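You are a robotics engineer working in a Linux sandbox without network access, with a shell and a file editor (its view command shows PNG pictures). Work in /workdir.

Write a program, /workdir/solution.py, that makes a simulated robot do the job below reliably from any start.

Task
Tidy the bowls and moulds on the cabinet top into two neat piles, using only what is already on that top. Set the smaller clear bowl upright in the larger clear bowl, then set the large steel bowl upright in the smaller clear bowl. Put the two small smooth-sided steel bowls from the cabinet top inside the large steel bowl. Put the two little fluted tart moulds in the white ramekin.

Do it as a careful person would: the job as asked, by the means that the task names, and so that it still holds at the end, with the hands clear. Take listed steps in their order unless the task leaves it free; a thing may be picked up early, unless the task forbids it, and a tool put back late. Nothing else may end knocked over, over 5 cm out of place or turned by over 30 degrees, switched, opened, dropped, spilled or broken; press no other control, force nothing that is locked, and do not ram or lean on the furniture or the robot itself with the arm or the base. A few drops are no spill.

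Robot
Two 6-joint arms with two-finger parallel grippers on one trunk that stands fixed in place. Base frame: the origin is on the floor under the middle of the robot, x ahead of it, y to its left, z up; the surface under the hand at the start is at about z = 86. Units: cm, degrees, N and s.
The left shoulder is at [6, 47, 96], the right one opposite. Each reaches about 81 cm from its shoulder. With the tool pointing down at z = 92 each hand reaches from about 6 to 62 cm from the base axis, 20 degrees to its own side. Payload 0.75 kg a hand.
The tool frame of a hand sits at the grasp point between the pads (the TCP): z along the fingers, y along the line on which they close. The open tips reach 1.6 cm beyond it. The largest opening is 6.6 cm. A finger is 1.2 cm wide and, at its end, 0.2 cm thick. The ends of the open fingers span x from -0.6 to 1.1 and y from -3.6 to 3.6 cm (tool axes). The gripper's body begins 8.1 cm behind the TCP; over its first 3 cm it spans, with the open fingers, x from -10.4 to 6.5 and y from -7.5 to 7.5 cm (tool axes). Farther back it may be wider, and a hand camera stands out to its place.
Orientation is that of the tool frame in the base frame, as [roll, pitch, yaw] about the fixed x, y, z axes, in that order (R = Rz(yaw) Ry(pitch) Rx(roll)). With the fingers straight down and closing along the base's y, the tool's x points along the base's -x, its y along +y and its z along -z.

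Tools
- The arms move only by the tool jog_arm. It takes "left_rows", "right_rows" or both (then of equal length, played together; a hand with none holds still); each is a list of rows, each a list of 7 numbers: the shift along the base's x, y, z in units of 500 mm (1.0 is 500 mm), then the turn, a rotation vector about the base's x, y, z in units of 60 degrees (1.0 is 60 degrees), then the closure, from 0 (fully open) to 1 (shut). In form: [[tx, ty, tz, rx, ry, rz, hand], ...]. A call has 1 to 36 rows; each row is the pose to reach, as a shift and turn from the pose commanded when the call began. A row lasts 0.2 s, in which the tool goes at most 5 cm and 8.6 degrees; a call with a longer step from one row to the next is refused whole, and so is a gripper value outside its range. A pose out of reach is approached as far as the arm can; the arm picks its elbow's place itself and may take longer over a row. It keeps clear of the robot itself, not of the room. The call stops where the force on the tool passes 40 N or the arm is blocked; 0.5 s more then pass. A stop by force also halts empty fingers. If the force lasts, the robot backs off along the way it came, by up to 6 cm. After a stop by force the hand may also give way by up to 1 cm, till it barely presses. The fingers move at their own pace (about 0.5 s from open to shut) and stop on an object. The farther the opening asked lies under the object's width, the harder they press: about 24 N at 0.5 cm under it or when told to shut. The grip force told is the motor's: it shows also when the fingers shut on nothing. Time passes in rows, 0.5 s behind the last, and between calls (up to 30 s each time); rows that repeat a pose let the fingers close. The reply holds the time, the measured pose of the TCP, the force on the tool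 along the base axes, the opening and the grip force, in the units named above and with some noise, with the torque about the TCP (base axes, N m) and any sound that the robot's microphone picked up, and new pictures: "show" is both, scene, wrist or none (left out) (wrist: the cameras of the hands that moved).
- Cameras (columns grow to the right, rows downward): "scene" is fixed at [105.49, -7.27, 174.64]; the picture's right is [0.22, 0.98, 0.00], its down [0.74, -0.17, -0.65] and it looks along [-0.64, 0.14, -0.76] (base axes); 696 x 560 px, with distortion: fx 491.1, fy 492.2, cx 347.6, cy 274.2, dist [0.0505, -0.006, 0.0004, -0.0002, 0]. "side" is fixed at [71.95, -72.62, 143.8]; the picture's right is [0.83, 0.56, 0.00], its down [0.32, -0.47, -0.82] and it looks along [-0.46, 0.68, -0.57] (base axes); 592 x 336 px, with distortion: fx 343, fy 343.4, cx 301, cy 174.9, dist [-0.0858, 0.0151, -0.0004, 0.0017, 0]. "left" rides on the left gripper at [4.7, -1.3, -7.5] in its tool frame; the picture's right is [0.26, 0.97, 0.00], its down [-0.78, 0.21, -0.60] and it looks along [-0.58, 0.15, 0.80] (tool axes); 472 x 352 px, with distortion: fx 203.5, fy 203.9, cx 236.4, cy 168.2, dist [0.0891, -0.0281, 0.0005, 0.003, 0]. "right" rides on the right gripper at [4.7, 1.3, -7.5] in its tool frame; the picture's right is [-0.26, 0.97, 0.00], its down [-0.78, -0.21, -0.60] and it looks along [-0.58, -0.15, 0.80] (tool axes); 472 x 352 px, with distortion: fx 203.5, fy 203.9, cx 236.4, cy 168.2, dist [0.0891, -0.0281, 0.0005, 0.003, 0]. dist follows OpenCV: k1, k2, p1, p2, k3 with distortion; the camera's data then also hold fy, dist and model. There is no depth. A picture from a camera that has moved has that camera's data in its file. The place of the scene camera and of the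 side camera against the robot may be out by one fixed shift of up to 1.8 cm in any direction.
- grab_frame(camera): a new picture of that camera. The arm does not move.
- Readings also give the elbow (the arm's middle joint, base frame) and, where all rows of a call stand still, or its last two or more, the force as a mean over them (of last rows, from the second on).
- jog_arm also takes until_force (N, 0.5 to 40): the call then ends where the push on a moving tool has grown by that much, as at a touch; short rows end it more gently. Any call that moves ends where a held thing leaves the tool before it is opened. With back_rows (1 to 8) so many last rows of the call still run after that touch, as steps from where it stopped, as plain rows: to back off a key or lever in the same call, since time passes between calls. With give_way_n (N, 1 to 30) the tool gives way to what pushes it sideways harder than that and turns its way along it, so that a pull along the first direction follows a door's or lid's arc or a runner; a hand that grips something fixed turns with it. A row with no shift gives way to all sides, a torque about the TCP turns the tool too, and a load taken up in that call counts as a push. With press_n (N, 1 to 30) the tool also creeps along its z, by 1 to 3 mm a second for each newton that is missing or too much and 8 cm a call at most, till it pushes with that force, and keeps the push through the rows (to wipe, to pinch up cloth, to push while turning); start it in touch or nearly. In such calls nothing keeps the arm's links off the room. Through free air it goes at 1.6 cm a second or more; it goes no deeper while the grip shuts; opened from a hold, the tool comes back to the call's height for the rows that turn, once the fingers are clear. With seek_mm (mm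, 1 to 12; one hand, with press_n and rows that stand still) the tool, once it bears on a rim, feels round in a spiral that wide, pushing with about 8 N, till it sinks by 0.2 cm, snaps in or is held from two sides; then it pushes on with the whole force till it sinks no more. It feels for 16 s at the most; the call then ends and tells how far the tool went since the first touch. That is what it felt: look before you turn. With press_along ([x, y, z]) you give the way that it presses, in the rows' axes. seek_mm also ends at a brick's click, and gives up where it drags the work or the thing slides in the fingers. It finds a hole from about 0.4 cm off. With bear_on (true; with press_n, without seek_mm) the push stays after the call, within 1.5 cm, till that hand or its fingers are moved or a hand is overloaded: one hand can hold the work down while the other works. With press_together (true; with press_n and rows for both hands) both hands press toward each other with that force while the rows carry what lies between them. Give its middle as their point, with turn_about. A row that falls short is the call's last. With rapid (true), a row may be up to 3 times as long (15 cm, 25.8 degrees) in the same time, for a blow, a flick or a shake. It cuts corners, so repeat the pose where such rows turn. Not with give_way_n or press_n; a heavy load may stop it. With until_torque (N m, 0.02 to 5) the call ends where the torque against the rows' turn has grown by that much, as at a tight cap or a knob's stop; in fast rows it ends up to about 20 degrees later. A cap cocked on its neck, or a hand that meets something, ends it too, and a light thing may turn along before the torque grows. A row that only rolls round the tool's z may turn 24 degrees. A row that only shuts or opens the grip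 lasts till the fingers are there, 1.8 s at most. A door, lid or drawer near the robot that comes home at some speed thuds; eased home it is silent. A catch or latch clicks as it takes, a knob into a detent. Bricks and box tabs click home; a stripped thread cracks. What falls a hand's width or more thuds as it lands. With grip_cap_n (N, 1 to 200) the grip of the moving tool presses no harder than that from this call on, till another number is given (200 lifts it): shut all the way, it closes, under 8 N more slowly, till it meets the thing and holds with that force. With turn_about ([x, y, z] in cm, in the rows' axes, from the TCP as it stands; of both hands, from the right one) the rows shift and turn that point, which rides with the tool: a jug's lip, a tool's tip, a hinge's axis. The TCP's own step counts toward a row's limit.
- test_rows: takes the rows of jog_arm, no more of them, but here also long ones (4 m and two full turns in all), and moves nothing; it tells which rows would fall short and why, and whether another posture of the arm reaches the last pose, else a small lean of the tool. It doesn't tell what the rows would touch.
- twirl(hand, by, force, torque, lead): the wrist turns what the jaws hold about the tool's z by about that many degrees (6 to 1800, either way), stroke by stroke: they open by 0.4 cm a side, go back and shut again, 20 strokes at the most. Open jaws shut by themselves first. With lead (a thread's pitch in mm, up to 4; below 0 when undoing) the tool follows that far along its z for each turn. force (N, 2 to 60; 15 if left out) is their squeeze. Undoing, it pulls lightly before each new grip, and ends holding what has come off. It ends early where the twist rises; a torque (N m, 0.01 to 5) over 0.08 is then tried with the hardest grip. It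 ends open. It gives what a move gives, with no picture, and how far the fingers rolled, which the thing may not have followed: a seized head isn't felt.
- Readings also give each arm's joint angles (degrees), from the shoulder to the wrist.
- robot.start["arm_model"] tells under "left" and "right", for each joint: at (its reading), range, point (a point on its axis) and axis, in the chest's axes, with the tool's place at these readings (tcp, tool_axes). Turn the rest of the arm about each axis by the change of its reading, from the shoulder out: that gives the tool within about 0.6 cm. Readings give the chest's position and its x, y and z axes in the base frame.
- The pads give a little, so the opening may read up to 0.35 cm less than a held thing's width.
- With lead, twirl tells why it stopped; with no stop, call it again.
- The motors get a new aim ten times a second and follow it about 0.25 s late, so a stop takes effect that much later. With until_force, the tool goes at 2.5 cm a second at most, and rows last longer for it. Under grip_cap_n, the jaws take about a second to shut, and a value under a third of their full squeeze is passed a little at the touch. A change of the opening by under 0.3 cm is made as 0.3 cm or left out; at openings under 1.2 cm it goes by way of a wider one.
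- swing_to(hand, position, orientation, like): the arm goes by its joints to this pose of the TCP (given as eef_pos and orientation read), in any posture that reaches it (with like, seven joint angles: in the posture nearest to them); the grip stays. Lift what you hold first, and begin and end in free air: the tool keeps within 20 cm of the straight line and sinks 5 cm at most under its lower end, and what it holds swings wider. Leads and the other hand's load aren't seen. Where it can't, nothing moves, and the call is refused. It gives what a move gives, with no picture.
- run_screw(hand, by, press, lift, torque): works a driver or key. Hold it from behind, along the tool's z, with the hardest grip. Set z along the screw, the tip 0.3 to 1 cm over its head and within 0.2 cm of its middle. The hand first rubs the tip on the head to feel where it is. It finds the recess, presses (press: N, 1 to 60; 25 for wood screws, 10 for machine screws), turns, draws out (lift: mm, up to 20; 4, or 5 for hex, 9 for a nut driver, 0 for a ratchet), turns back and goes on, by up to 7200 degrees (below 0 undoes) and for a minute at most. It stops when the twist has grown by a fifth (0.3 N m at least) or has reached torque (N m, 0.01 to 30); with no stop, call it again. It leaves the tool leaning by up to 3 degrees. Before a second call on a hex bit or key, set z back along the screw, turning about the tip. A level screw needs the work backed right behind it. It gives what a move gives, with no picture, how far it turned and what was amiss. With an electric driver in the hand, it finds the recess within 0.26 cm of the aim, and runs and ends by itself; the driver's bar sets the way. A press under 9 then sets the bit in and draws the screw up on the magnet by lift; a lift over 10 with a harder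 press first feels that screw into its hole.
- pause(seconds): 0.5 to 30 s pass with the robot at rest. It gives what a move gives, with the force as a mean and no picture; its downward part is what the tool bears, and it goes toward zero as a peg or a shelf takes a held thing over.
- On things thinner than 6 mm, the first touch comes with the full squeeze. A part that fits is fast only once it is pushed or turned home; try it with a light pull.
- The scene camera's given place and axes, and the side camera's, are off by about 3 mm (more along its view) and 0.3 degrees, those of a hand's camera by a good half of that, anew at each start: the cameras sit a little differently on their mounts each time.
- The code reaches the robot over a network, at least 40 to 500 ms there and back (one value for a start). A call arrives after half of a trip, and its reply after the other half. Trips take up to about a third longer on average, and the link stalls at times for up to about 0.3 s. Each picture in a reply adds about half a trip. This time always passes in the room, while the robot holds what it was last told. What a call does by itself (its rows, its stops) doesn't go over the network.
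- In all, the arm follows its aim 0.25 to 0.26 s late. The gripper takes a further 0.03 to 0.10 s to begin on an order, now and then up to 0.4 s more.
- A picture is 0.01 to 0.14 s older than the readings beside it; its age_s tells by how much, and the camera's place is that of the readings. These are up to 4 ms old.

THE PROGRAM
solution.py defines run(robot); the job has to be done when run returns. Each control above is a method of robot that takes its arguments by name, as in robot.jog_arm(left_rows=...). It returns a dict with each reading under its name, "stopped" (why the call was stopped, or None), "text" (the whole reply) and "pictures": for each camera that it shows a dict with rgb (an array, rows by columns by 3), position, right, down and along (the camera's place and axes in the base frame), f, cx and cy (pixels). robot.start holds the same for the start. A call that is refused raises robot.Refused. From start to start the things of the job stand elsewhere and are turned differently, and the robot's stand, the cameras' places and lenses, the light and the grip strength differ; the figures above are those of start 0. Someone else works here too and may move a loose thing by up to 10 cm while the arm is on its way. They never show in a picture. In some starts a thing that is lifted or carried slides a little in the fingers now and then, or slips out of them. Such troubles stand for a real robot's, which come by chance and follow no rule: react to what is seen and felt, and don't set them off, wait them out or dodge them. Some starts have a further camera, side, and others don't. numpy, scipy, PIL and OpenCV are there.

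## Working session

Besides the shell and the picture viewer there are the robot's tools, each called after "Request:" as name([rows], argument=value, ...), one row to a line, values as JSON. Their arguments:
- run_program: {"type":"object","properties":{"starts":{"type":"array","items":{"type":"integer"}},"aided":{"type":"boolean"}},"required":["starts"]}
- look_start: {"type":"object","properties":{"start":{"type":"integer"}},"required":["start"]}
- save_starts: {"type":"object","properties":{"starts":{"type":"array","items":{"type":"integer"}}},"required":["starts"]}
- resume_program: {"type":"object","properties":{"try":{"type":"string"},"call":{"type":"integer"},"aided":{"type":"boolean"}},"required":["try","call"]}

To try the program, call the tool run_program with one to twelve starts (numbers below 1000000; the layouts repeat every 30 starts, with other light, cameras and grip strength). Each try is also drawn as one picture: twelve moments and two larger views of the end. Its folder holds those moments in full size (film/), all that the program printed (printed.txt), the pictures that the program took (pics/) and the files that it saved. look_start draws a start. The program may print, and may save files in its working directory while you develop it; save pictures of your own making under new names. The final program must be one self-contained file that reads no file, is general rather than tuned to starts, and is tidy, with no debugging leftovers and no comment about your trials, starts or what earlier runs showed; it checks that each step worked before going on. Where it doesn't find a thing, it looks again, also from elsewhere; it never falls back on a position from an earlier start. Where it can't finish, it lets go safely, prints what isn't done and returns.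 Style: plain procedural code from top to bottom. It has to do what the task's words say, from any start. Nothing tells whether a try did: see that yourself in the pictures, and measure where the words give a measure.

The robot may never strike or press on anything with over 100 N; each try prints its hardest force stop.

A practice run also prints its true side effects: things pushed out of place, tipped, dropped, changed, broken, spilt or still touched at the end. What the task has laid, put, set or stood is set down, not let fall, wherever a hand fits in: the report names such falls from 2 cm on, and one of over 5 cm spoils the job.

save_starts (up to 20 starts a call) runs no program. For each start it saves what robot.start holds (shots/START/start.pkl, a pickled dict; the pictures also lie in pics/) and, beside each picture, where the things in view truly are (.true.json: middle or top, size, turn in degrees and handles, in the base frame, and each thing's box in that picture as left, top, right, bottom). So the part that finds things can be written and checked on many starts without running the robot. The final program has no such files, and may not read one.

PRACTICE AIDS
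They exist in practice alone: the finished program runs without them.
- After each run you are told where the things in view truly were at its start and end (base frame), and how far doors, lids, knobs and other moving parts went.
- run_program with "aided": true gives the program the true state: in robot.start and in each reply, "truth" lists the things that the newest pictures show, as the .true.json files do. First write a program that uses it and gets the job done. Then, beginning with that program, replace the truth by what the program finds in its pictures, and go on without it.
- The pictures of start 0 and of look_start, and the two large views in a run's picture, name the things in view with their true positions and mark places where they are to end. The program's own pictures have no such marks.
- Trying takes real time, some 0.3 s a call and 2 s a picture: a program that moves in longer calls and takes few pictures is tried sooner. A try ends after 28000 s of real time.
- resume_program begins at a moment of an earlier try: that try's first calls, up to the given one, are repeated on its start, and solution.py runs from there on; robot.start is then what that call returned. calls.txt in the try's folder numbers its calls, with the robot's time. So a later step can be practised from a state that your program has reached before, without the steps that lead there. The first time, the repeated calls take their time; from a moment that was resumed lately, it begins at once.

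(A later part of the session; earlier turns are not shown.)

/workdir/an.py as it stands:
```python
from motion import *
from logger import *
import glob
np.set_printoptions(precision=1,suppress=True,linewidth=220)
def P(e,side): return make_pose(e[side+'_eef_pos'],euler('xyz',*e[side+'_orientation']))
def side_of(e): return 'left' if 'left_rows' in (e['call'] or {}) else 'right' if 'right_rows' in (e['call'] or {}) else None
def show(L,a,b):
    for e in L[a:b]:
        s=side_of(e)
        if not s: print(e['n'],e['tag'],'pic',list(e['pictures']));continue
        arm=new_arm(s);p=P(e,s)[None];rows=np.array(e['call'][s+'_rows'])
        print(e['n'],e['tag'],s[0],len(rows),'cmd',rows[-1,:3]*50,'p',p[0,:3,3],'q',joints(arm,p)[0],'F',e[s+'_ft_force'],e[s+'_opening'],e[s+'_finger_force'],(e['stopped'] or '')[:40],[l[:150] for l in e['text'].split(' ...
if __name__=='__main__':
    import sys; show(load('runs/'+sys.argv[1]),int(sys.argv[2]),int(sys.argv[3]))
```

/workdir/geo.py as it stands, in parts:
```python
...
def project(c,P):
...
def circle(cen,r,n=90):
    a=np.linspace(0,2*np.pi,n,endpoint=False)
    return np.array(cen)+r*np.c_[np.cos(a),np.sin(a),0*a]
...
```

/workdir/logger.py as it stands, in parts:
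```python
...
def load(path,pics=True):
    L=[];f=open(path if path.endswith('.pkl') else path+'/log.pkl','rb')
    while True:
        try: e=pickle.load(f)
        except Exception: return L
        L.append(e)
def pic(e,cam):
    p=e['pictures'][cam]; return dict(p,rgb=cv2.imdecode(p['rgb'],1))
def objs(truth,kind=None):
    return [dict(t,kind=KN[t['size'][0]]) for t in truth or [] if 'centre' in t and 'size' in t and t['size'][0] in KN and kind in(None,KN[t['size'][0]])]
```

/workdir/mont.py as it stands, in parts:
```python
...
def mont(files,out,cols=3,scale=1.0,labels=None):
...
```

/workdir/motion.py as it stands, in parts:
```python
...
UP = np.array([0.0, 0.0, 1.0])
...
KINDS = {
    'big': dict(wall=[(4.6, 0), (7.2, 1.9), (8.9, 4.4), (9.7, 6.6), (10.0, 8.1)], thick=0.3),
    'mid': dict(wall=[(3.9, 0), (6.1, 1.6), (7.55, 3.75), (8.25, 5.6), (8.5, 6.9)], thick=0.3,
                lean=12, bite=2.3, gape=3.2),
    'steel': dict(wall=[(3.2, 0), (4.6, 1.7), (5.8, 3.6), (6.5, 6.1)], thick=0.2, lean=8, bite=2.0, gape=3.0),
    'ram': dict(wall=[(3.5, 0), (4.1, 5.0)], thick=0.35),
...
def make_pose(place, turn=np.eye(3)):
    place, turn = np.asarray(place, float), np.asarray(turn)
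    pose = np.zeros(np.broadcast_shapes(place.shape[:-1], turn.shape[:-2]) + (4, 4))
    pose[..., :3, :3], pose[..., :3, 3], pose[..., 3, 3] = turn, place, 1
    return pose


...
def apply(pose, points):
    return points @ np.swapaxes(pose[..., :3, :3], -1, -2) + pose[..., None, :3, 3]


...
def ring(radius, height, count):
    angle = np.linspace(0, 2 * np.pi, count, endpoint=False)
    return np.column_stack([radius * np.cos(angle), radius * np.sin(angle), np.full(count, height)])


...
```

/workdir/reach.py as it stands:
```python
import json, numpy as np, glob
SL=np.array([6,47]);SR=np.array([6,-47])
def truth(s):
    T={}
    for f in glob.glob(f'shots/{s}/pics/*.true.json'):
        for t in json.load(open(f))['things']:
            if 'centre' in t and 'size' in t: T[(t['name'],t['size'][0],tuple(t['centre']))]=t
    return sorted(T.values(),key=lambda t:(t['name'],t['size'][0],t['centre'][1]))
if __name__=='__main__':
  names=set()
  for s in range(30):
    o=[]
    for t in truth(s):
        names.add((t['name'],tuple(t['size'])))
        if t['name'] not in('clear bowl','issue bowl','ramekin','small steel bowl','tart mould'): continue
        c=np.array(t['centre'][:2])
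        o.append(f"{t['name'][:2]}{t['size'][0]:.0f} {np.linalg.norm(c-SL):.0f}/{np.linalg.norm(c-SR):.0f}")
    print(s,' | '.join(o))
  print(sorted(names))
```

```bash
cd /workdir && cat wr.py det.py mont.py; ls runs shots | head -80; python3 -c "
import json,pprint
import glob
print(glob.glob('shots/0/*'),glob.glob('shots/0/pics/*'))
f=glob.glob('shots/0/**/*scene*.true.json',recursive=True)[0]
pprint.pprint(json.load(open(f)),width=200,compact=True)
"
```

```text
from det import *
from scipy.ndimage import map_coordinates
np.set_printoptions(precision=2,suppress=True,linewidth=200)
def toolpose(r,side): return np.array(r[side+'_eef_pos']),Rot.from_euler('xyz',r[side+'_orientation'],degrees=True).as_matrix()
FING=[np.array([[x,y,z] for x in xs for y in ys]) for z,xs,ys in((1.8,(-.4,.9),(-.1,.3)),(-4.3,(-2.0,2.2),(.4,2.9)))]
KNUCK=np.array([[x,y,z] for z,xs,ys in((-4.2,(-2.0,2.4),(.4,2.9)),(-5.4,(-2.4,2.9),(.5,2.9)),(-7.3,(-2.4,2.0),(.6,2.9))) for x in xs for y in ys])
def pin(c,P):
    q=(P-c['position'])@camR(c).T
    z=np.maximum(q[:,2],.3); x=q[:,0]/z;y=q[:,1]/z
    r2=np.minimum(x*x+y*y,1.8); s=1+r2*(c['dist'][0]+r2*c['dist'][1])
    return np.c_[c['f']*x*s+c['cx'],c['fy']*y*s+c['cy']]
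def finger_mask(pic,p,R,op):
    m=np.zeros(pic['rgb'].shape[:2],np.uint8)
    for s in(-1,1):
        for part in(np.vstack(FING),KNUCK):
            P=(part+[0,op/2,0])*[1,s,1]
            cv2.fillConvexPoly(m,cv2.convexHull(pin(pic,P@R.T+p).astype(np.int32)),1)
    return cv2.dilate(m,np.ones((9,9),np.uint8))>0
def sample(F,uv):
    sh=uv.shape[:-1]; uv=uv.reshape(sh[0],-1,2).astype(np.float32)
    return cv2.remap(F,uv,None,cv2.INTER_LINEAR).reshape(*sh,-1)
def ring_resp(pic,F,P):
    uv=project(pic,P)
    t=np.roll(uv,1,-2)-np.roll(uv,-1,-2); t/=np.linalg.norm(t,axis=-1,keepdims=True)+1e-9
    T=sample(F,uv); nx,ny=t[...,1],-t[...,0]
    return (T[...,0]-T[...,2])*(nx*nx-ny*ny)+4*T[...,1]*nx*ny
def fit_cam(pic,fields,rings,p,rng):
    rings=np.array(rings); sig0=np.array([.6,.6,.6,3,3,3.])
    mu=np.zeros(6);C=np.diag(sig0**2)
    for it in range(24):
        F=fields[min(it//6,len(fields)-1)]
        X=rng.multivariate_normal(mu,C,600)
        Rm=Rot.from_rotvec(X[:,3:],degrees=True).as_matrix()
        P=np.einsum('nkmi,nij->nkmj',rings[None]-p-X[:,None,None,:3],Rm)+p
        sc=ring_resp(pic,F,P).sum((1,2))-0.5*((X/sig0)**2).sum(1)*.5
        el=X[np.argsort(-sc)[:40]]
        d=el-mu;mu=el.mean(0);C=.4*C+.6*d.T@d/len(d)
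    Rm=Rot.from_rotvec(mu[3:],degrees=True).as_matrix()
    return mu,(rings-p-mu[:3])@Rm+p,sc.max()
if __name__=='__main__':
  from mont import mont
  ims=[];lab=[]
  rng=np.random.default_rng(0)
  for run in ('005_start1','005_start2','005_start8','003_start0'):
    L=pickle.load(open(f'runs/{run}/log.pkl','rb'))
    TT={(t['size'][0],tuple(t['centre'])) for r in L for t in things(r['truth']) if t['size'][0] in KN}
    for i,r in enumerate(L):
      for side in('left','right'):
        if side not in r['pictures'] or (i==0 and side=='left'): continue
        pic=r['pictures'][side];p,R=toolpose(r,side)
        m=finger_mask(pic,p,R,r[side+'_opening'])
        F=edge_field(pic,1.0);F[m]=0
        fields=[cv2.GaussianBlur(F,(0,0),s) for s in(4,2.5,1.5,.8)]
        rings=[circle([c[0],c[1],86+SHAPE[KN[k]][1]],SHAPE[KN[k]][0],60) for k,c in TT if np.linalg.norm(np.array(c[:2])-p[:2])<28]
        mu,P,sc=fit_cam(pic,fields,rings,p,rng)
        print(run,i,side,'p',p,'dp',mu[:3],'rot',mu[3:],'tool',R.T@mu[3:],round(sc))
        im=pic['rgb'][:,:,::-1].copy()
        cv2.drawContours(im,cv2.findContours(m.astype(np.uint8),0,1)[0],-1,(255,0,0))
        for u in project(pic,P).reshape(-1,2): cv2.circle(im,(int(u[0]+.5),int(u[1]+.5)),1,(0,255,0),-1)
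        ims.append(im);lab.append(f'{run} {i}')
  mont(ims[:16],'v/a.png',4,1,lab)
from geo import *
import time
from reach import truth
KN={20.0:'big',17.0:'mid',13.0:'steel',8.0:'ram',7.6:'cup',6.4:'mould'}
SHAPE={'big':(9.9,8.1),'mid':(8.4,6.9),'steel':(6.4,6.1),'ram':(4.0,5.0),'cup':(3.8,3.4),'mould':(3.05,2.7)}
def edge_field(pic,sig=0.8,k=2.0):
    g=np.log(pic['rgb'].astype(np.float32).mean(2)+25)
    g=cv2.GaussianBlur(g,(0,0),sig)
    gx=cv2.Sobel(g,-1,1,0)/8; gy=cv2.Sobel(g,-1,0,1)/8
    gx-=cv2.GaussianBlur(gx,(0,0),3); gy-=cv2.GaussianBlur(gy,(0,0),3)
    e=gx*gx+gy*gy
    n=np.percentile(e,30)
    b=lambda a,s=0.8:cv2.GaussianBlur(a,(0,0),s)
    den=b(e)+k*k*n*3
    return np.dstack([b(gx*gx)/den,b(gx*gy)/den,b(gy*gy)/den])
X0,X1,Y0,Y1,RES=14,95,-62,62,0.25
def ring_map(pic,F,r,z):
    X,Y=np.meshgrid(np.arange(X0,X1,RES),np.arange(Y0,Y1,RES),indexing='ij')
    uv=project(pic,np.stack([X,Y,np.full_like(X,z)],-1)).astype(np.float32)
    T=cv2.remap(F,uv[...,0],uv[...,1],cv2.INTER_LINEAR)
    ux,uy=np.gradient(uv[...,0]);vx,vy=np.gradient(uv[...,1])
    a,b,c=T[...,0],T[...,1],T[...,2]
    xx=a*ux*ux+2*b*ux*vx+c*vx*vx; yy=a*uy*uy+2*b*uy*vy+c*vy*vy; xy=a*ux*uy+b*(ux*vy+uy*vx)+c*vx*vy
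    s=(a+c)/(xx+yy+1e-9)
    C=((xx-yy)*s).astype(np.float32);Sn=(2*xy*s).astype(np.float32)
    n=int(r/RES)+4; dx,dy=np.mgrid[-n:n+1,-n:n+1]*RES
    w=np.exp(-.5*((np.hypot(dx,dy)-r)/0.14)**2); w/=w.sum(); t=2*np.arctan2(dy,dx)
    return cv2.filter2D(C,-1,w*np.cos(t),borderType=0)+cv2.filter2D(Sn,-1,w*np.sin(t),borderType=0)
def peaks(m,n=5,sep=3):
    m=m.copy();o=[]
    for _ in range(n):
        i,j=np.unravel_index(m.argmax(),m.shape); o.append((X0+i*RES,Y0+j*RES,float(m[i,j])))
        cv2.circle(m,(int(j),int(i)),int(sep/RES),-9,-1)
    return np.array(o)
def gt(s):
    G={}
    for t in truth(s):
        k=KN.get(t['size'][0])
        if k: G.setdefault(k,[]).append(t['centre'][:2])
    if 'big' not in G:
        for f in glob.glob(f'shots/{s}/pics/*.true.json'):
            for t in json.load(open(f))['things']:
                if t['name']=='glass bowl' and t['size'][0]==8.1: G['big']=[t['top'][:2]]
    return G
if __name__=='__main__':
  import sys
  cam=sys.argv[1]
  for s in range(40):
    pic=pickle.load(open(f'shots/{s}/start.pkl','rb'))['pictures'][cam]
    t0=time.time();F=edge_field(pic);G=gt(s);o=[]
    for k,(r,h) in SHAPE.items():
        if k not in G: o.append(k+' ?');continue
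        m=ring_map(pic,F,r,86+h); P=peaks(m,12)
        d=np.linalg.norm(P[:,None,:2]-np.array(G[k])[None],axis=2)
        ok=d.min(1)<3
        tr=[P[d[:,i]<3,2].max() if (d[:,i]<3).any() else 0 for i in range(len(G[k]))]
        o.append(f"{k} {min(tr):.2f}/{P[~ok,2].max():.2f}{'*' if min(tr)<P[~ok,2].max() else ' '}")
    print(s,' | '.join(o),round(time.time()-t0,2))
import sys, cv2, numpy as np, os
def mont(files,out,cols=3,scale=1.0,labels=None):
    ims=[]
    for i,f in enumerate(files):
        im=cv2.imread(f) if isinstance(f,str) else f
        if scale!=1: im=cv2.resize(im,None,fx=scale,fy=scale,interpolation=cv2.INTER_CUBIC if scale>1 else cv2.INTER_AREA)
        im=np.ascontiguousarray(im)
        lab=labels[i] if labels else (os.path.basename(f)[:-4] if isinstance(f,str) else '')
        cv2.putText(im,lab,(4,16),0,.5,(0,255,255),1); ims.append(im)
    h=max(i.shape[0] for i in ims); w=max(i.shape[1] for i in ims)
    ims=[cv2.copyMakeBorder(i,0,h-i.shape[0],0,w-i.shape[1],0) for i in ims]
    while len(ims)%cols: ims.append(np.zeros_like(ims[0]))
    cv2.imwrite(out,np.vstack([np.hstack(ims[i:i+cols]) for i in range(0,len(ims),cols)]))
if __name__=='__main__':
    mont(sys.argv[4:],sys.argv[1],int(sys.argv[2]),float(sys.argv[3]))
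runs:
003_start0
004_start0
005_start1
005_start2
005_start8
006_start0
006_start10
006_start13
006_start15
006_start2
006_start21
006_start26
006_start3
006_start5
006_start9

shots:
0
1
10
11
12
13
14
15
16
17
18
19
2
20
21
22
23
24
25
26
27
28
29
3
30
31
32
33
34
35
36
37
38
39
4
5
6
7
8
9
['shots/0/start.pkl', 'shots/0/pics'] ['shots/0/pics/000_scene.png', 'shots/0/pics/000_left.json', 'shots/0/pics/000_left.png', 'shots/0/pics/000_side.true.json', 'shots/0/pics/000_scene.json', 'shots/0/pics/000_scene.true.json', 'shots/0/pics/000_right.true.json', 'shots/0/pics/000_right.png', 'shots/0/pics/000_left.true.json', 'shots/0/pics/000_side.json', 'shots/0/pics/000_right.json', 'shots/0/pics/000_side.png']
{'things': [{'box': [342, 297, 427, 375], 'centre': [54.0, 13.0, 89.4], 'foot_top_z': [86.0, 92.9], 'name': 'clear bowl', 'size': [17.0, 17.0, 6.9], 'tilt': 0, 'yaw': 90.0},
            {'name': 'glass bowl', 'size': [8.1, 8.1], 'top': [53.0, -7.0, 86.4], 'yaw': 90.0},
            {'box': [130, 341, 204, 408], 'centre': [52.9, -29.1, 89.0], 'foot_top_z': [86.0, 92.1], 'name': 'issue bowl', 'size': [13.0, 13.0, 6.1], 'tilt': 0, 'yaw': 111.0},
            {'name': 'glass bowl', 'size': [7.0, 7.0], 'top': [54.0, 13.0, 86.4], 'yaw': 90.0},
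            {'box': [343, 270, 379, 305], 'centre': [38.5, 11.9, 87.7], 'foot_top_z': [86.0, 89.4], 'name': 'small steel bowl', 'size': [7.6, 7.8, 3.4], 'tilt': 0, 'yaw': -70.0},
            {'name': 'store bowl', 'size': [5.7, 5.7], 'top': [52.9, -29.1, 86.4], 'yaw': 111.0},
            {'box': [403, 261, 439, 295], 'centre': [38.5, 26.1, 87.7], 'foot_top_z': [86.0, 89.4], 'name': 'small steel bowl', 'size': [7.6, 7.8, 3.4], 'tilt': 0, 'yaw': -171.0},
            {'box': [259, 273, 288, 299], 'centre': [33.5, -7.1, 87.4], 'foot_top_z': [86.0, 88.7], 'name': 'tart mould', 'size': [6.4, 5.5, 2.7], 'tilt': 0, 'yaw': 136.0},
            {'name': 'ramekin', 'size': [4.9, 4.9], 'top': [34.1, -20.4, 86.4], 'yaw': 107.0},
            {'box': [114, 300, 146, 328], 'centre': [34.5, -37.7, 87.4], 'foot_top_z': [86.0, 88.7], 'name': 'tart mould', 'size': [6.4, 5.5, 2.7], 'tilt': 0, 'yaw': 106.0},
            {'box': [191, 275, 232, 316], 'centre': [34.0, -20.2, 88.5], 'foot_top_z': [86.0, 91.0], 'name': 'ramekin', 'size': [8.0, 8.2, 5.0], 'tilt': 0, 'yaw': 107.0},
            {'box': [230, 301, 336, 396], 'centre': [53.0, -7.0, 90.0], 'foot_top_z': [86.0, 94.1], 'name': 'clear bowl', 'size': [20.0, 20.0, 8.1], 'tilt': 0, 'yaw': 90.0},
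            {'axis': [-1.0, 0.0, 0.0], 'centre': [44.9, -9.0, 71.1], 'handles': [[26.8, -9.0, 73.0]], 'moves': 'slides', 'name': 'baking cabinet drawer five', 'now': 0.0, 'shut_open': [0.0, 36.8]}],
 'time_s': 0.0}
```

View /workdir/start0/pics/000_scene.png

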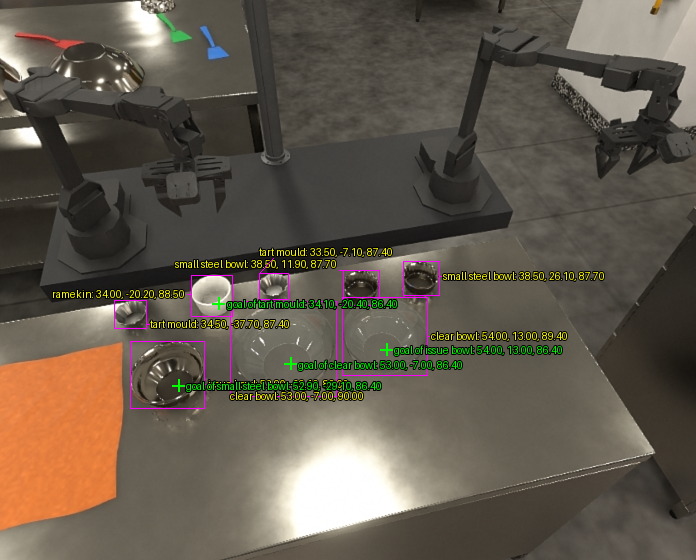

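```bash
cd /workdir && cat > /tmp/g1.py <<'E'
import sys; sys.path.insert(0,'/workdir')
from an import *
from geo import project
from mont import mont
import pickle
ims=[];lab=[]
print([('side' in pickle.load(open(f'shots/{s}/start.pkl','rb'))['pictures'])*1 for s in range(40)])
for run in (0,2,3,5,9,10,13,15,21,26):
    L=load(f'runs/006_start{run}')
    e=[e for e in L if e['tag']=='survey' and 'scene' in e['pictures']][0]
    p=pic(e,'scene'); T=objs(e['truth'])
    c=np.mean([t['centre'] for t in T],0); u=project(p,c).astype(int)
    im=np.pad(p['rgb'],((200,200),(200,200),(0,0)))[u[1]+200-95:u[1]+200+95,u[0]+200-200:u[0]+200+200]
    ims.append(im[:,:,::-1]);lab.append(str(run))
mont(ims,'v/a.png',2,2,lab)
E
python3 /tmp/g1.py
```

```text
[1, 1, 1, 1, 1, 1, 1, 1, 1, 1, 1, 1, 1, 1, 1, 1, 1, 1, 1, 1, 1, 1, 1, 1, 1, 1, 1, 1, 1, 1, 1, 1, 1, 1, 1, 1, 1, 1, 1, 1]
```

View /workdir/v/a.png

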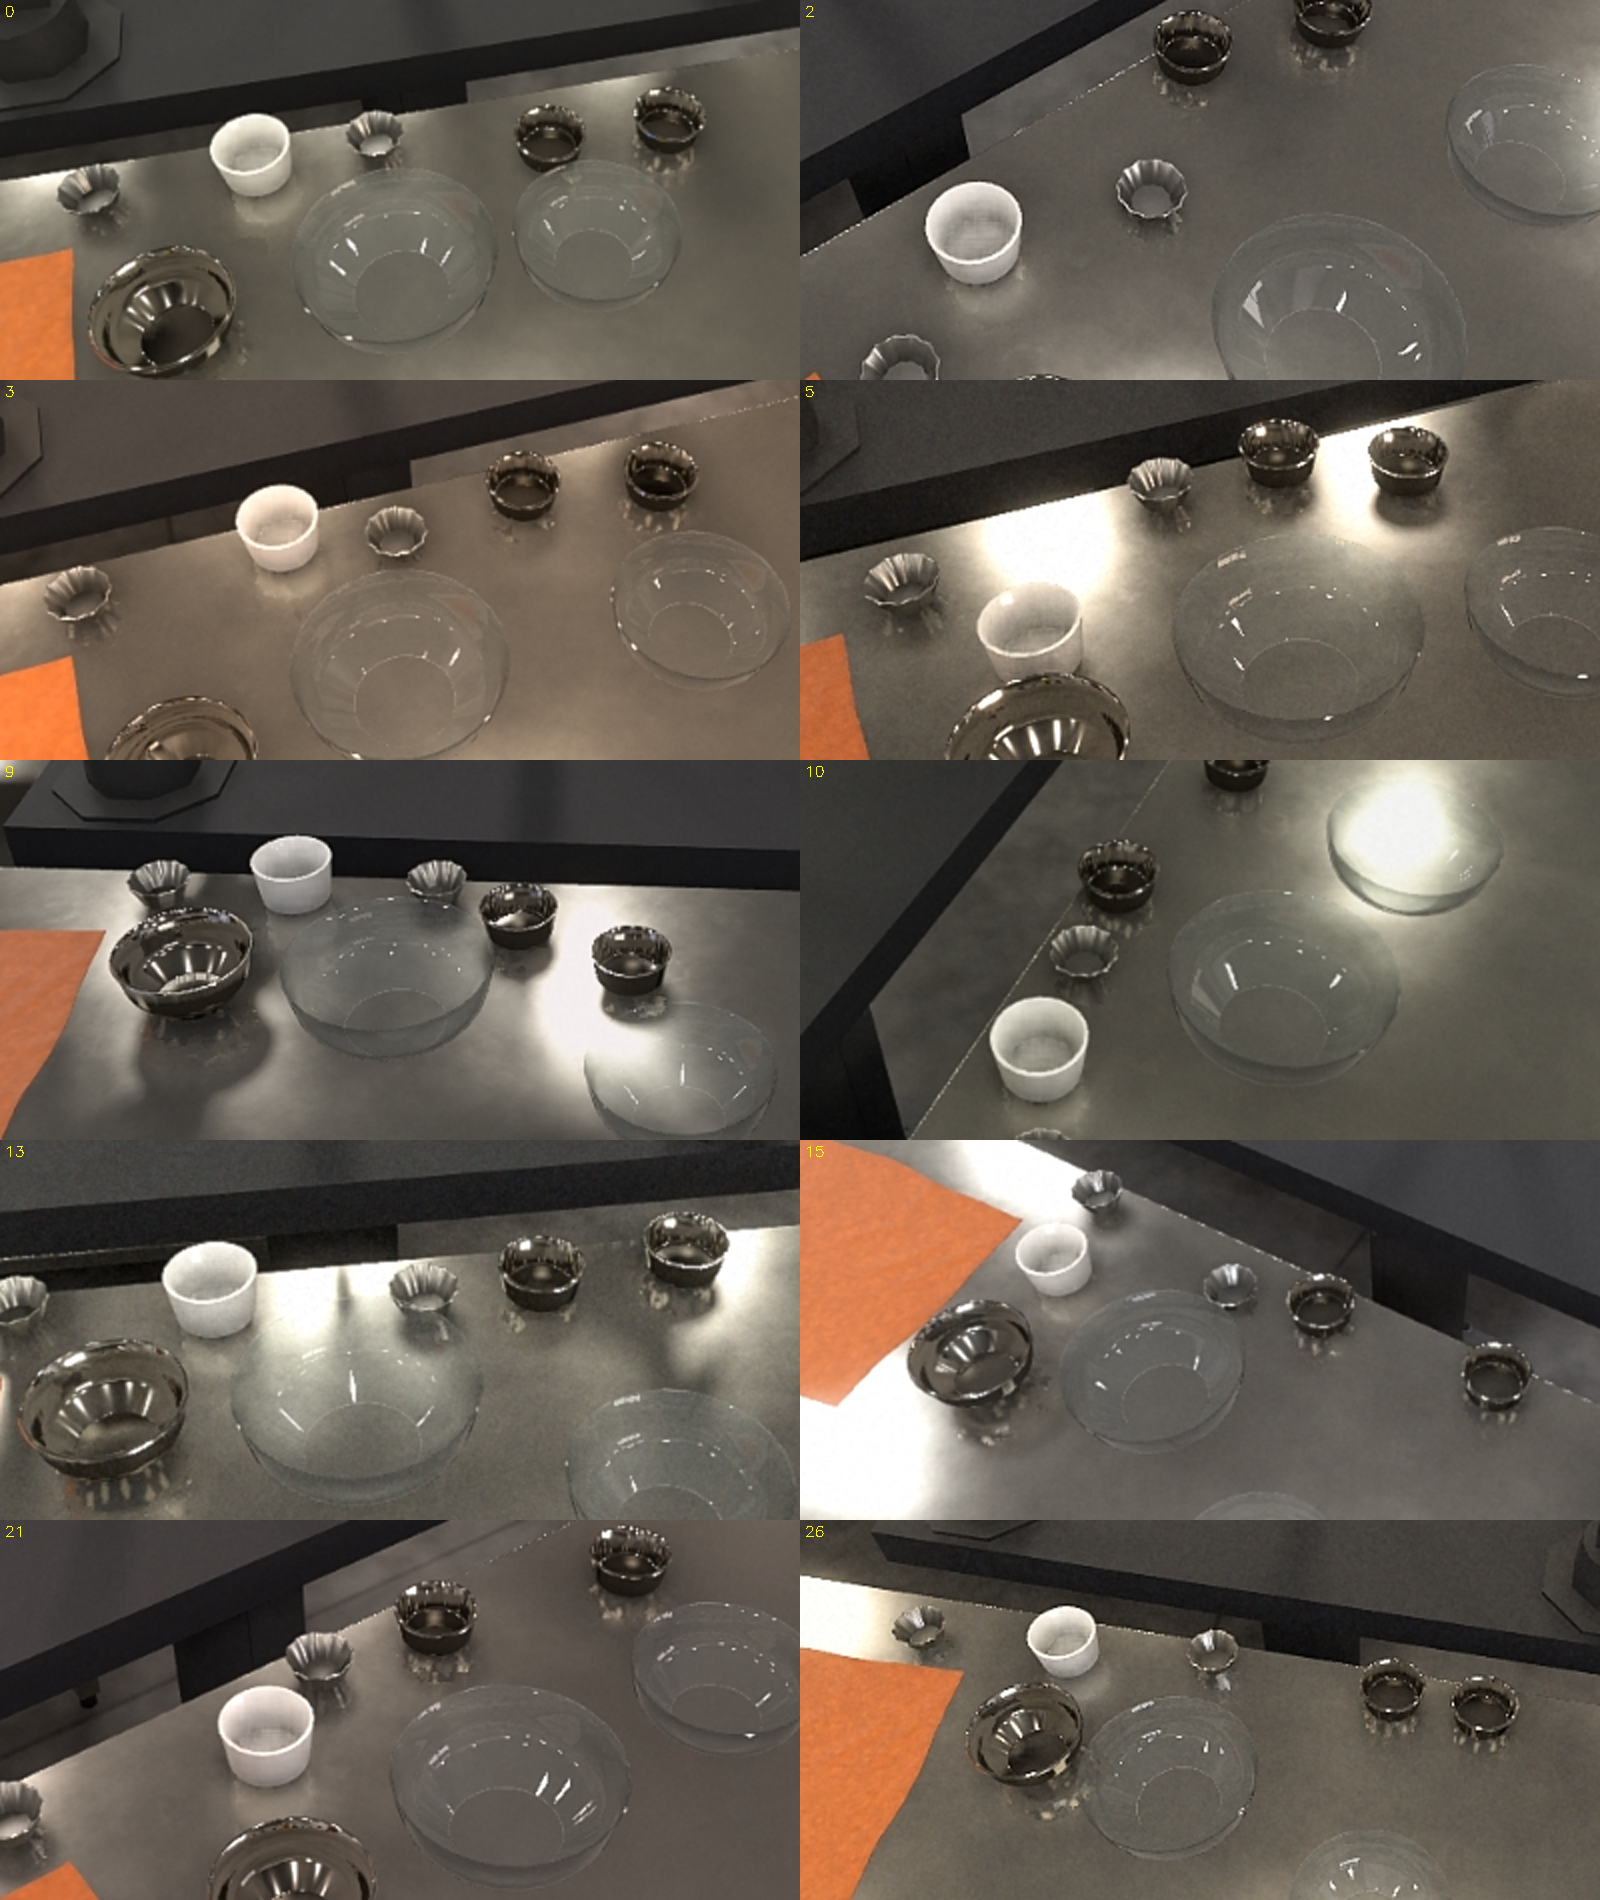

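```bash
cd /workdir && cat > sight.py <<'E'
from motion import *

SPOKES = ring(1, 0, 36).astype(np.float32)
DETAIL = 4.5


def blur(image, sigma):
    return cv2.GaussianBlur(image, (0, 0), sigma)


def make_view(picture, correction=np.eye(4)):
    axes = np.column_stack([picture['right'], picture['down'], picture['along']])
    return dict(picture=picture, pose=correction @ make_pose(picture['position'], axes), layers={},
                clear=np.ones(picture['rgb'].shape[:2], np.float32))


def pixels(view, x, y):
    """From a camera's normalised coordinates to its picture."""
    picture = view['picture']
    k1, k2, p1, p2, k3 = map(float, picture['dist'])
    square = np.minimum(x * x + y * y, 2.2)
    swell = 1 + square * (k1 + square * (k2 + square * k3))
    return (float(picture['f']) * (x * swell + 2 * p1 * x * y + p2 * (square + 2 * x * x)) + float(picture['cx']),
            float(picture['fy']) * (y * swell + 2 * p2 * x * y + p1 * (square + 2 * y * y)) + float(picture['cy']))


def project(view, points):
    x, y, z = apply(np.linalg.inv(view['pose']), points).T
    return np.column_stack(pixels(view, x / np.maximum(z, 0.3), y / np.maximum(z, 0.3)))


def hide(view, points, margin):
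    """Leave the part of the picture that these points span out of account."""
    hull = cv2.convexHull(np.clip(project(view, points), -5000, 5000).round().astype(np.int32))
    cv2.fillConvexPoly(view['clear'], hull, 0)
    cv2.polylines(view['clear'], [hull], True, 0, 2 * margin + 1)


def layers(view, shrink):
    """Edge direction (two layers), thin bright lines, texture, light and tint of the picture, shrunk so much."""
    if shrink not in view['layers']:
        rgb = view['picture']['rgb'].astype(np.float32)
        red, green, blue = cv2.split(np.log(20 + cv2.resize(rgb, None, fx=1 / shrink, fy=1 / shrink, interpolation=cv2.INTER_AREA)))
        light = blur(red + green + blue, 0.7) / 3
        gy, gx = (g - blur(g, 3) for g in np.gradient(light))
        energy = blur(gx * gx + gy * gy, 0.8)
        grain = np.percentile(energy, 25) + 1e-6
        scale = energy + 4 * grain
        line = (light - blur(light, 1.6)) / np.sqrt(scale)
        view['layers'][shrink] = (
            cv2.merge([blur(gx * gx - gy * gy, 0.8) / scale, blur(2 * gx * gy, 0.8) / scale, np.tanh(line), np.log(1 + energy / 2e-4) / 3]),
            cv2.merge([light - 4.8, blur(green + blue - 2 * red, 1.2), np.log(1 + energy / 2e-4) / 3, 1-np.clip((rgb.min(2) if shrink==1 else cv2.resize(rgb, None, fx=1 / shrink, fy=1 / shrink, interpolation=cv2.INTER_AREA).min(2))-235,0,15)/15]))
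    return view['layers'][shrink]


def curves(kind, eye):
    r, z = np.transpose(KINDS[kind]['wall']).astype(np.float32)
    reach = eye[:, :2] @ SPOKES[:, :2].T
    outer = np.arctan2(r - reach[..., None], eye[:, 2, None, None] - z).argmax(-1)
    R = np.empty((len(eye), 4, len(SPOKES)), np.float32); Z = R.copy()
    R[:, 0], Z[:, 0] = r[outer], z[outer]
    th = KINDS[kind]['thick']
    zz = KINDS[kind].get('band', 0.5) * z[-1]
    for i, (a, b) in enumerate([(r[-1] - th / 2, z[-1]), (np.interp(zz, z, r) - th, zz), (KINDS[kind].get('floor', r[0] - th), 0.4)]):
        R[:, i + 1], Z[:, i + 1] = a, b
    part = (z[-1] - Z) / np.maximum(eye[:, 2, None, None] - Z, 0.1)
    square = (R * (1 - part)) ** 2 + 2 * R * (1 - part) * part * reach[:, None] + part ** 2 * (eye[:, :2] ** 2).sum(1)[:, None, None]
    seen = square < (r[-1] - 0.3) ** 2
    seen[:, 0], seen[:, 1] = True, outer < len(r) - 1
    return R, Z, seen


NAMES = 'o1 oal otint ostep oabs oEin oEout oLin oLout oE oline r1 ral rline rE rL w1 wal wE wL wtint f1 fal fline fE fL ftint'.split()


def cues(view, kind, poses, coarse=1, draw=False):
    to_camera = (np.linalg.inv(view['pose']) @ poses).astype(np.float32)
    turn, place = to_camera[:, :3, :3], to_camera[:, :3, 3]
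    R, Z, seen = curves(kind, -np.einsum('kij,ki->kj', turn, place))
    spoke, tangent = turn @ SPOKES.T, turn @ np.cross(UP, SPOKES).T.astype(np.float32)
    x, y, depth = (R * spoke[:, None, i] + Z * turn[:, i, 2, None, None] + place[:, i, None, None] for i in range(3))
    depth = np.maximum(depth, 0.5)
    x, y = x / depth, y / depth
    nx, ny = y * tangent[:, None, 2] - tangent[:, None, 1], tangent[:, None, 0] - x * tangent[:, None, 2]
    norm = np.sqrt(nx * nx + ny * ny) + 1e-6
    nx, ny = nx / norm, ny / norm
    u, v = pixels(view, x, y)
    if draw:
        return u, v, seen, nx, ny
    shrink = max(2 ** (round(2 * np.log2(coarse * view['picture']['f'] / np.median(depth[:, 0, ::6]) / DETAIL)) / 2), 1)
    fine, broad = layers(view, shrink)
    flat = lambda a: a.reshape(len(poses), -1)
    seen = seen * cv2.remap(view['clear'], flat(u), flat(v), cv2.INTER_NEAREST).reshape(u.shape)
    u, v = (u + 0.5) / shrink - 0.5, (v + 0.5) / shrink - 0.5
    get = lambda layer, a, b: np.moveaxis(cv2.remap(layer, flat(a), flat(b), cv2.INTER_LINEAR, borderMode=cv2.BORDER_REPLICATE).reshape(a.shape + (4,)), -1, 0)
    c, s, line, E = get(fine, u, v)
    L, tint, _, _ = get(broad, u, v)
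    Lin, Tin, Ein, _ = get(broad, u[:, 0] - 2.5 * nx[:, 0], v[:, 0] - 2.5 * ny[:, 0])
    Lout, Tout, Eout, _ = get(broad, u[:, 0] + 3 * nx[:, 0], v[:, 0] + 3 * ny[:, 0])
    al = c * (nx * nx - ny * ny) + 2 * s * nx * ny
    step = np.tanh((Lin - Lout) / 0.3)
    one = np.ones_like(step)
    n = seen[:, 0].sum(1, keepdims=True) + 1e-3
    T0 = (Tout * seen[:, 0]).sum(1, keepdims=True) / n
    groups = [[one, al[:, 0], np.tanh((Tin - Tout) / 0.05), step, abs(step), Ein, Eout, Lin, Lout, E[:, 0], line[:, 0]],
              [one, al[:, 1], line[:, 1], E[:, 1], L[:, 1]],
              [one, al[:, 2], E[:, 2], L[:, 2], np.tanh((tint[:, 2] - T0) / 0.07)],
              [one, al[:, 3], line[:, 3], E[:, 3], L[:, 3], np.tanh((tint[:, 3] - T0) / 0.07)]]
    return np.column_stack([(cue * seen[:, i]).mean(1) for i, group in enumerate(groups) for cue in group])
E
cat > data.py <<'E'
from sight import *
from logger import *
import json,glob,pickle,os
np.set_printoptions(precision=2,suppress=True,linewidth=220)
def shot_things(s):
    G={}
    big=None
    for f in glob.glob(f'shots/{s}/pics/*.true.json'):
        T=json.load(open(f))['things']
        for t in objs(T):
            if abs(t['foot_top_z'][0]-86)<.3 and 20<t['centre'][0]<85 and abs(t['centre'][1])<60: G[(t['kind'],tuple(t['centre']))]=dict(kind=t['kind'],at=np.array([*t['centre'][:2],86.]))
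        for t in T:
            if t['name']=='glass bowl' and t['size'][0]==8.1: big=t['top']
    G=list(G.values())
    if big and not any(t['kind']=='big' for t in G): G.append(dict(kind='big',at=np.array([*big[:2],86.])))
    return G
def shot(s): return pickle.load(open(f'shots/{s}/start.pkl','rb'))
def draw(view,items,scale=1):
    im=cv2.resize(view['picture']['rgb'][:,:,::-1]*(0.6+0.4*view['clear'][...,None]),None,fx=scale,fy=scale,interpolation=cv2.INTER_CUBIC).clip(0,255).astype(np.uint8)
    for kind,pose in items:
        u,v,seen,nx,ny=cues(view,kind,pose[None],draw=True)
        for i,col in enumerate([(0,255,0),(0,0,255),(255,128,0),(255,0,255)]):
            for a,b in zip(u[0,i][seen[0,i]],v[0,i][seen[0,i]]):
                if abs(a)<3000 and abs(b)<3000: cv2.circle(im,(int((a+.5)*scale),int((b+.5)*scale)),1,col,-1)
    return im
def cem(f,sig,rng,n=300,it=10,first=1500):
    sig=np.array(sig,float);mu=np.zeros(len(sig));C=np.diag(sig**2);best=(-1e9,mu)
    for i in range(it):
        X=rng.multivariate_normal(mu,C,first if i==0 else n);X[0]=best[1]
        sc=f(X);o=np.argsort(-sc)[:max(n//12,12)]
        best=(sc[o[0]],X[o[0]].copy()); d=X[o]-X[o].mean(0);mu=X[o].mean(0) if i<2 else (X[o].mean(0)+best[1])/2;C=.15*C+.85*d.T@d/len(d)
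    return best
def moved(x,about):
    x=np.atleast_2d(x)
    return make_pose(about+x[:,:3],Rotation.from_rotvec(x[:,3:6],degrees=True).as_matrix())@make_pose(-about)
E
cat > /tmp/g2.py <<'E'
import sys; sys.path.insert(0,'/workdir')
from data import *
from mont import mont
import time
rng=np.random.default_rng(0)
w=np.zeros(len(NAMES))
for k,x in dict(oal=1,ral=1,fal=.5).items(): w[NAMES.index(k)]=x
out={};ims=[]
for s in range(40):
    T=shot_things(s);S=shot(s)
    for cam in('scene','side'):
        v=make_view(S['pictures'][cam]);c=v['pose'][:3,3]
        sig=np.array([.8,.8,.8,.2,.2,.2])
        f=lambda X:sum(cues(v,t['kind'],moved(X,c)@make_pose(t['at']))@w for t in T)-.02*((X/sig)**2).sum(1)
        t0=time.time();sc,x=cem(f,sig,rng);out[s,cam]=x
        if s<6: print(s,cam,len(T),round(sc,2),x,round(time.time()-t0,1))
        if s in(0,5,9) and cam=='scene':
            im=draw(v,[(t['kind'],(moved(x,c)@make_pose(t['at']))[0]) for t in T],4);u=(project(v,np.mean([t['at'] for t in T],0)[None])[0]*4).astype(int)
            ims.append(im[u[1]-330:u[1]+270,max(u[0]-750,0):u[0]+750])
pickle.dump(out,open('camfit.pkl','wb'))
print([s for s in range(40) if len(shot_things(s))!=8])
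mont(ims,'v/a.png',1,1,['']*3)
E
python3 /tmp/g2.py
```

```text
0 scene 8 8.2 [-0.75 -0.82  0.22 -0.04  0.1   0.13] 0.3
0 side 8 6.2 [-0.3  -0.64  0.66  0.09  0.04  0.03] 0.2
1 scene 8 7.74 [-0.09  1.16  0.63  0.28  0.01  0.18] 0.3
1 side 8 3.02 [-0.97  0.01  0.27  0.01 -0.08  0.05] 0.2
2 scene 8 8.08 [ 0.32 -0.34  0.92 -0.02 -0.13 -0.09] 0.3
2 side 8 4.88 [ 1.05 -0.01  0.55 -0.01 -0.03  0.04] 0.3
3 scene 8 8.39 [ 0.14  0.56  0.62  0.03  0.05 -0.15] 0.3
3 side 8 6.3 [-0.35  0.78  0.38 -0.05 -0.01 -0.05] 0.2
4 scene 8 7.75 [ 0.19  0.37  0.39 -0.03  0.07 -0.  ] 0.3
4 side 8 5.15 [ 0.24  0.29  0.69 -0.11 -0.   -0.15] 0.3
5 scene 8 6.41 [-0.79  0.42  0.27 -0.08  0.06 -0.24] 0.3
5 side 8 4.72 [-0.25 -0.36  0.3   0.16  0.05  0.14] 0.2
[]
```

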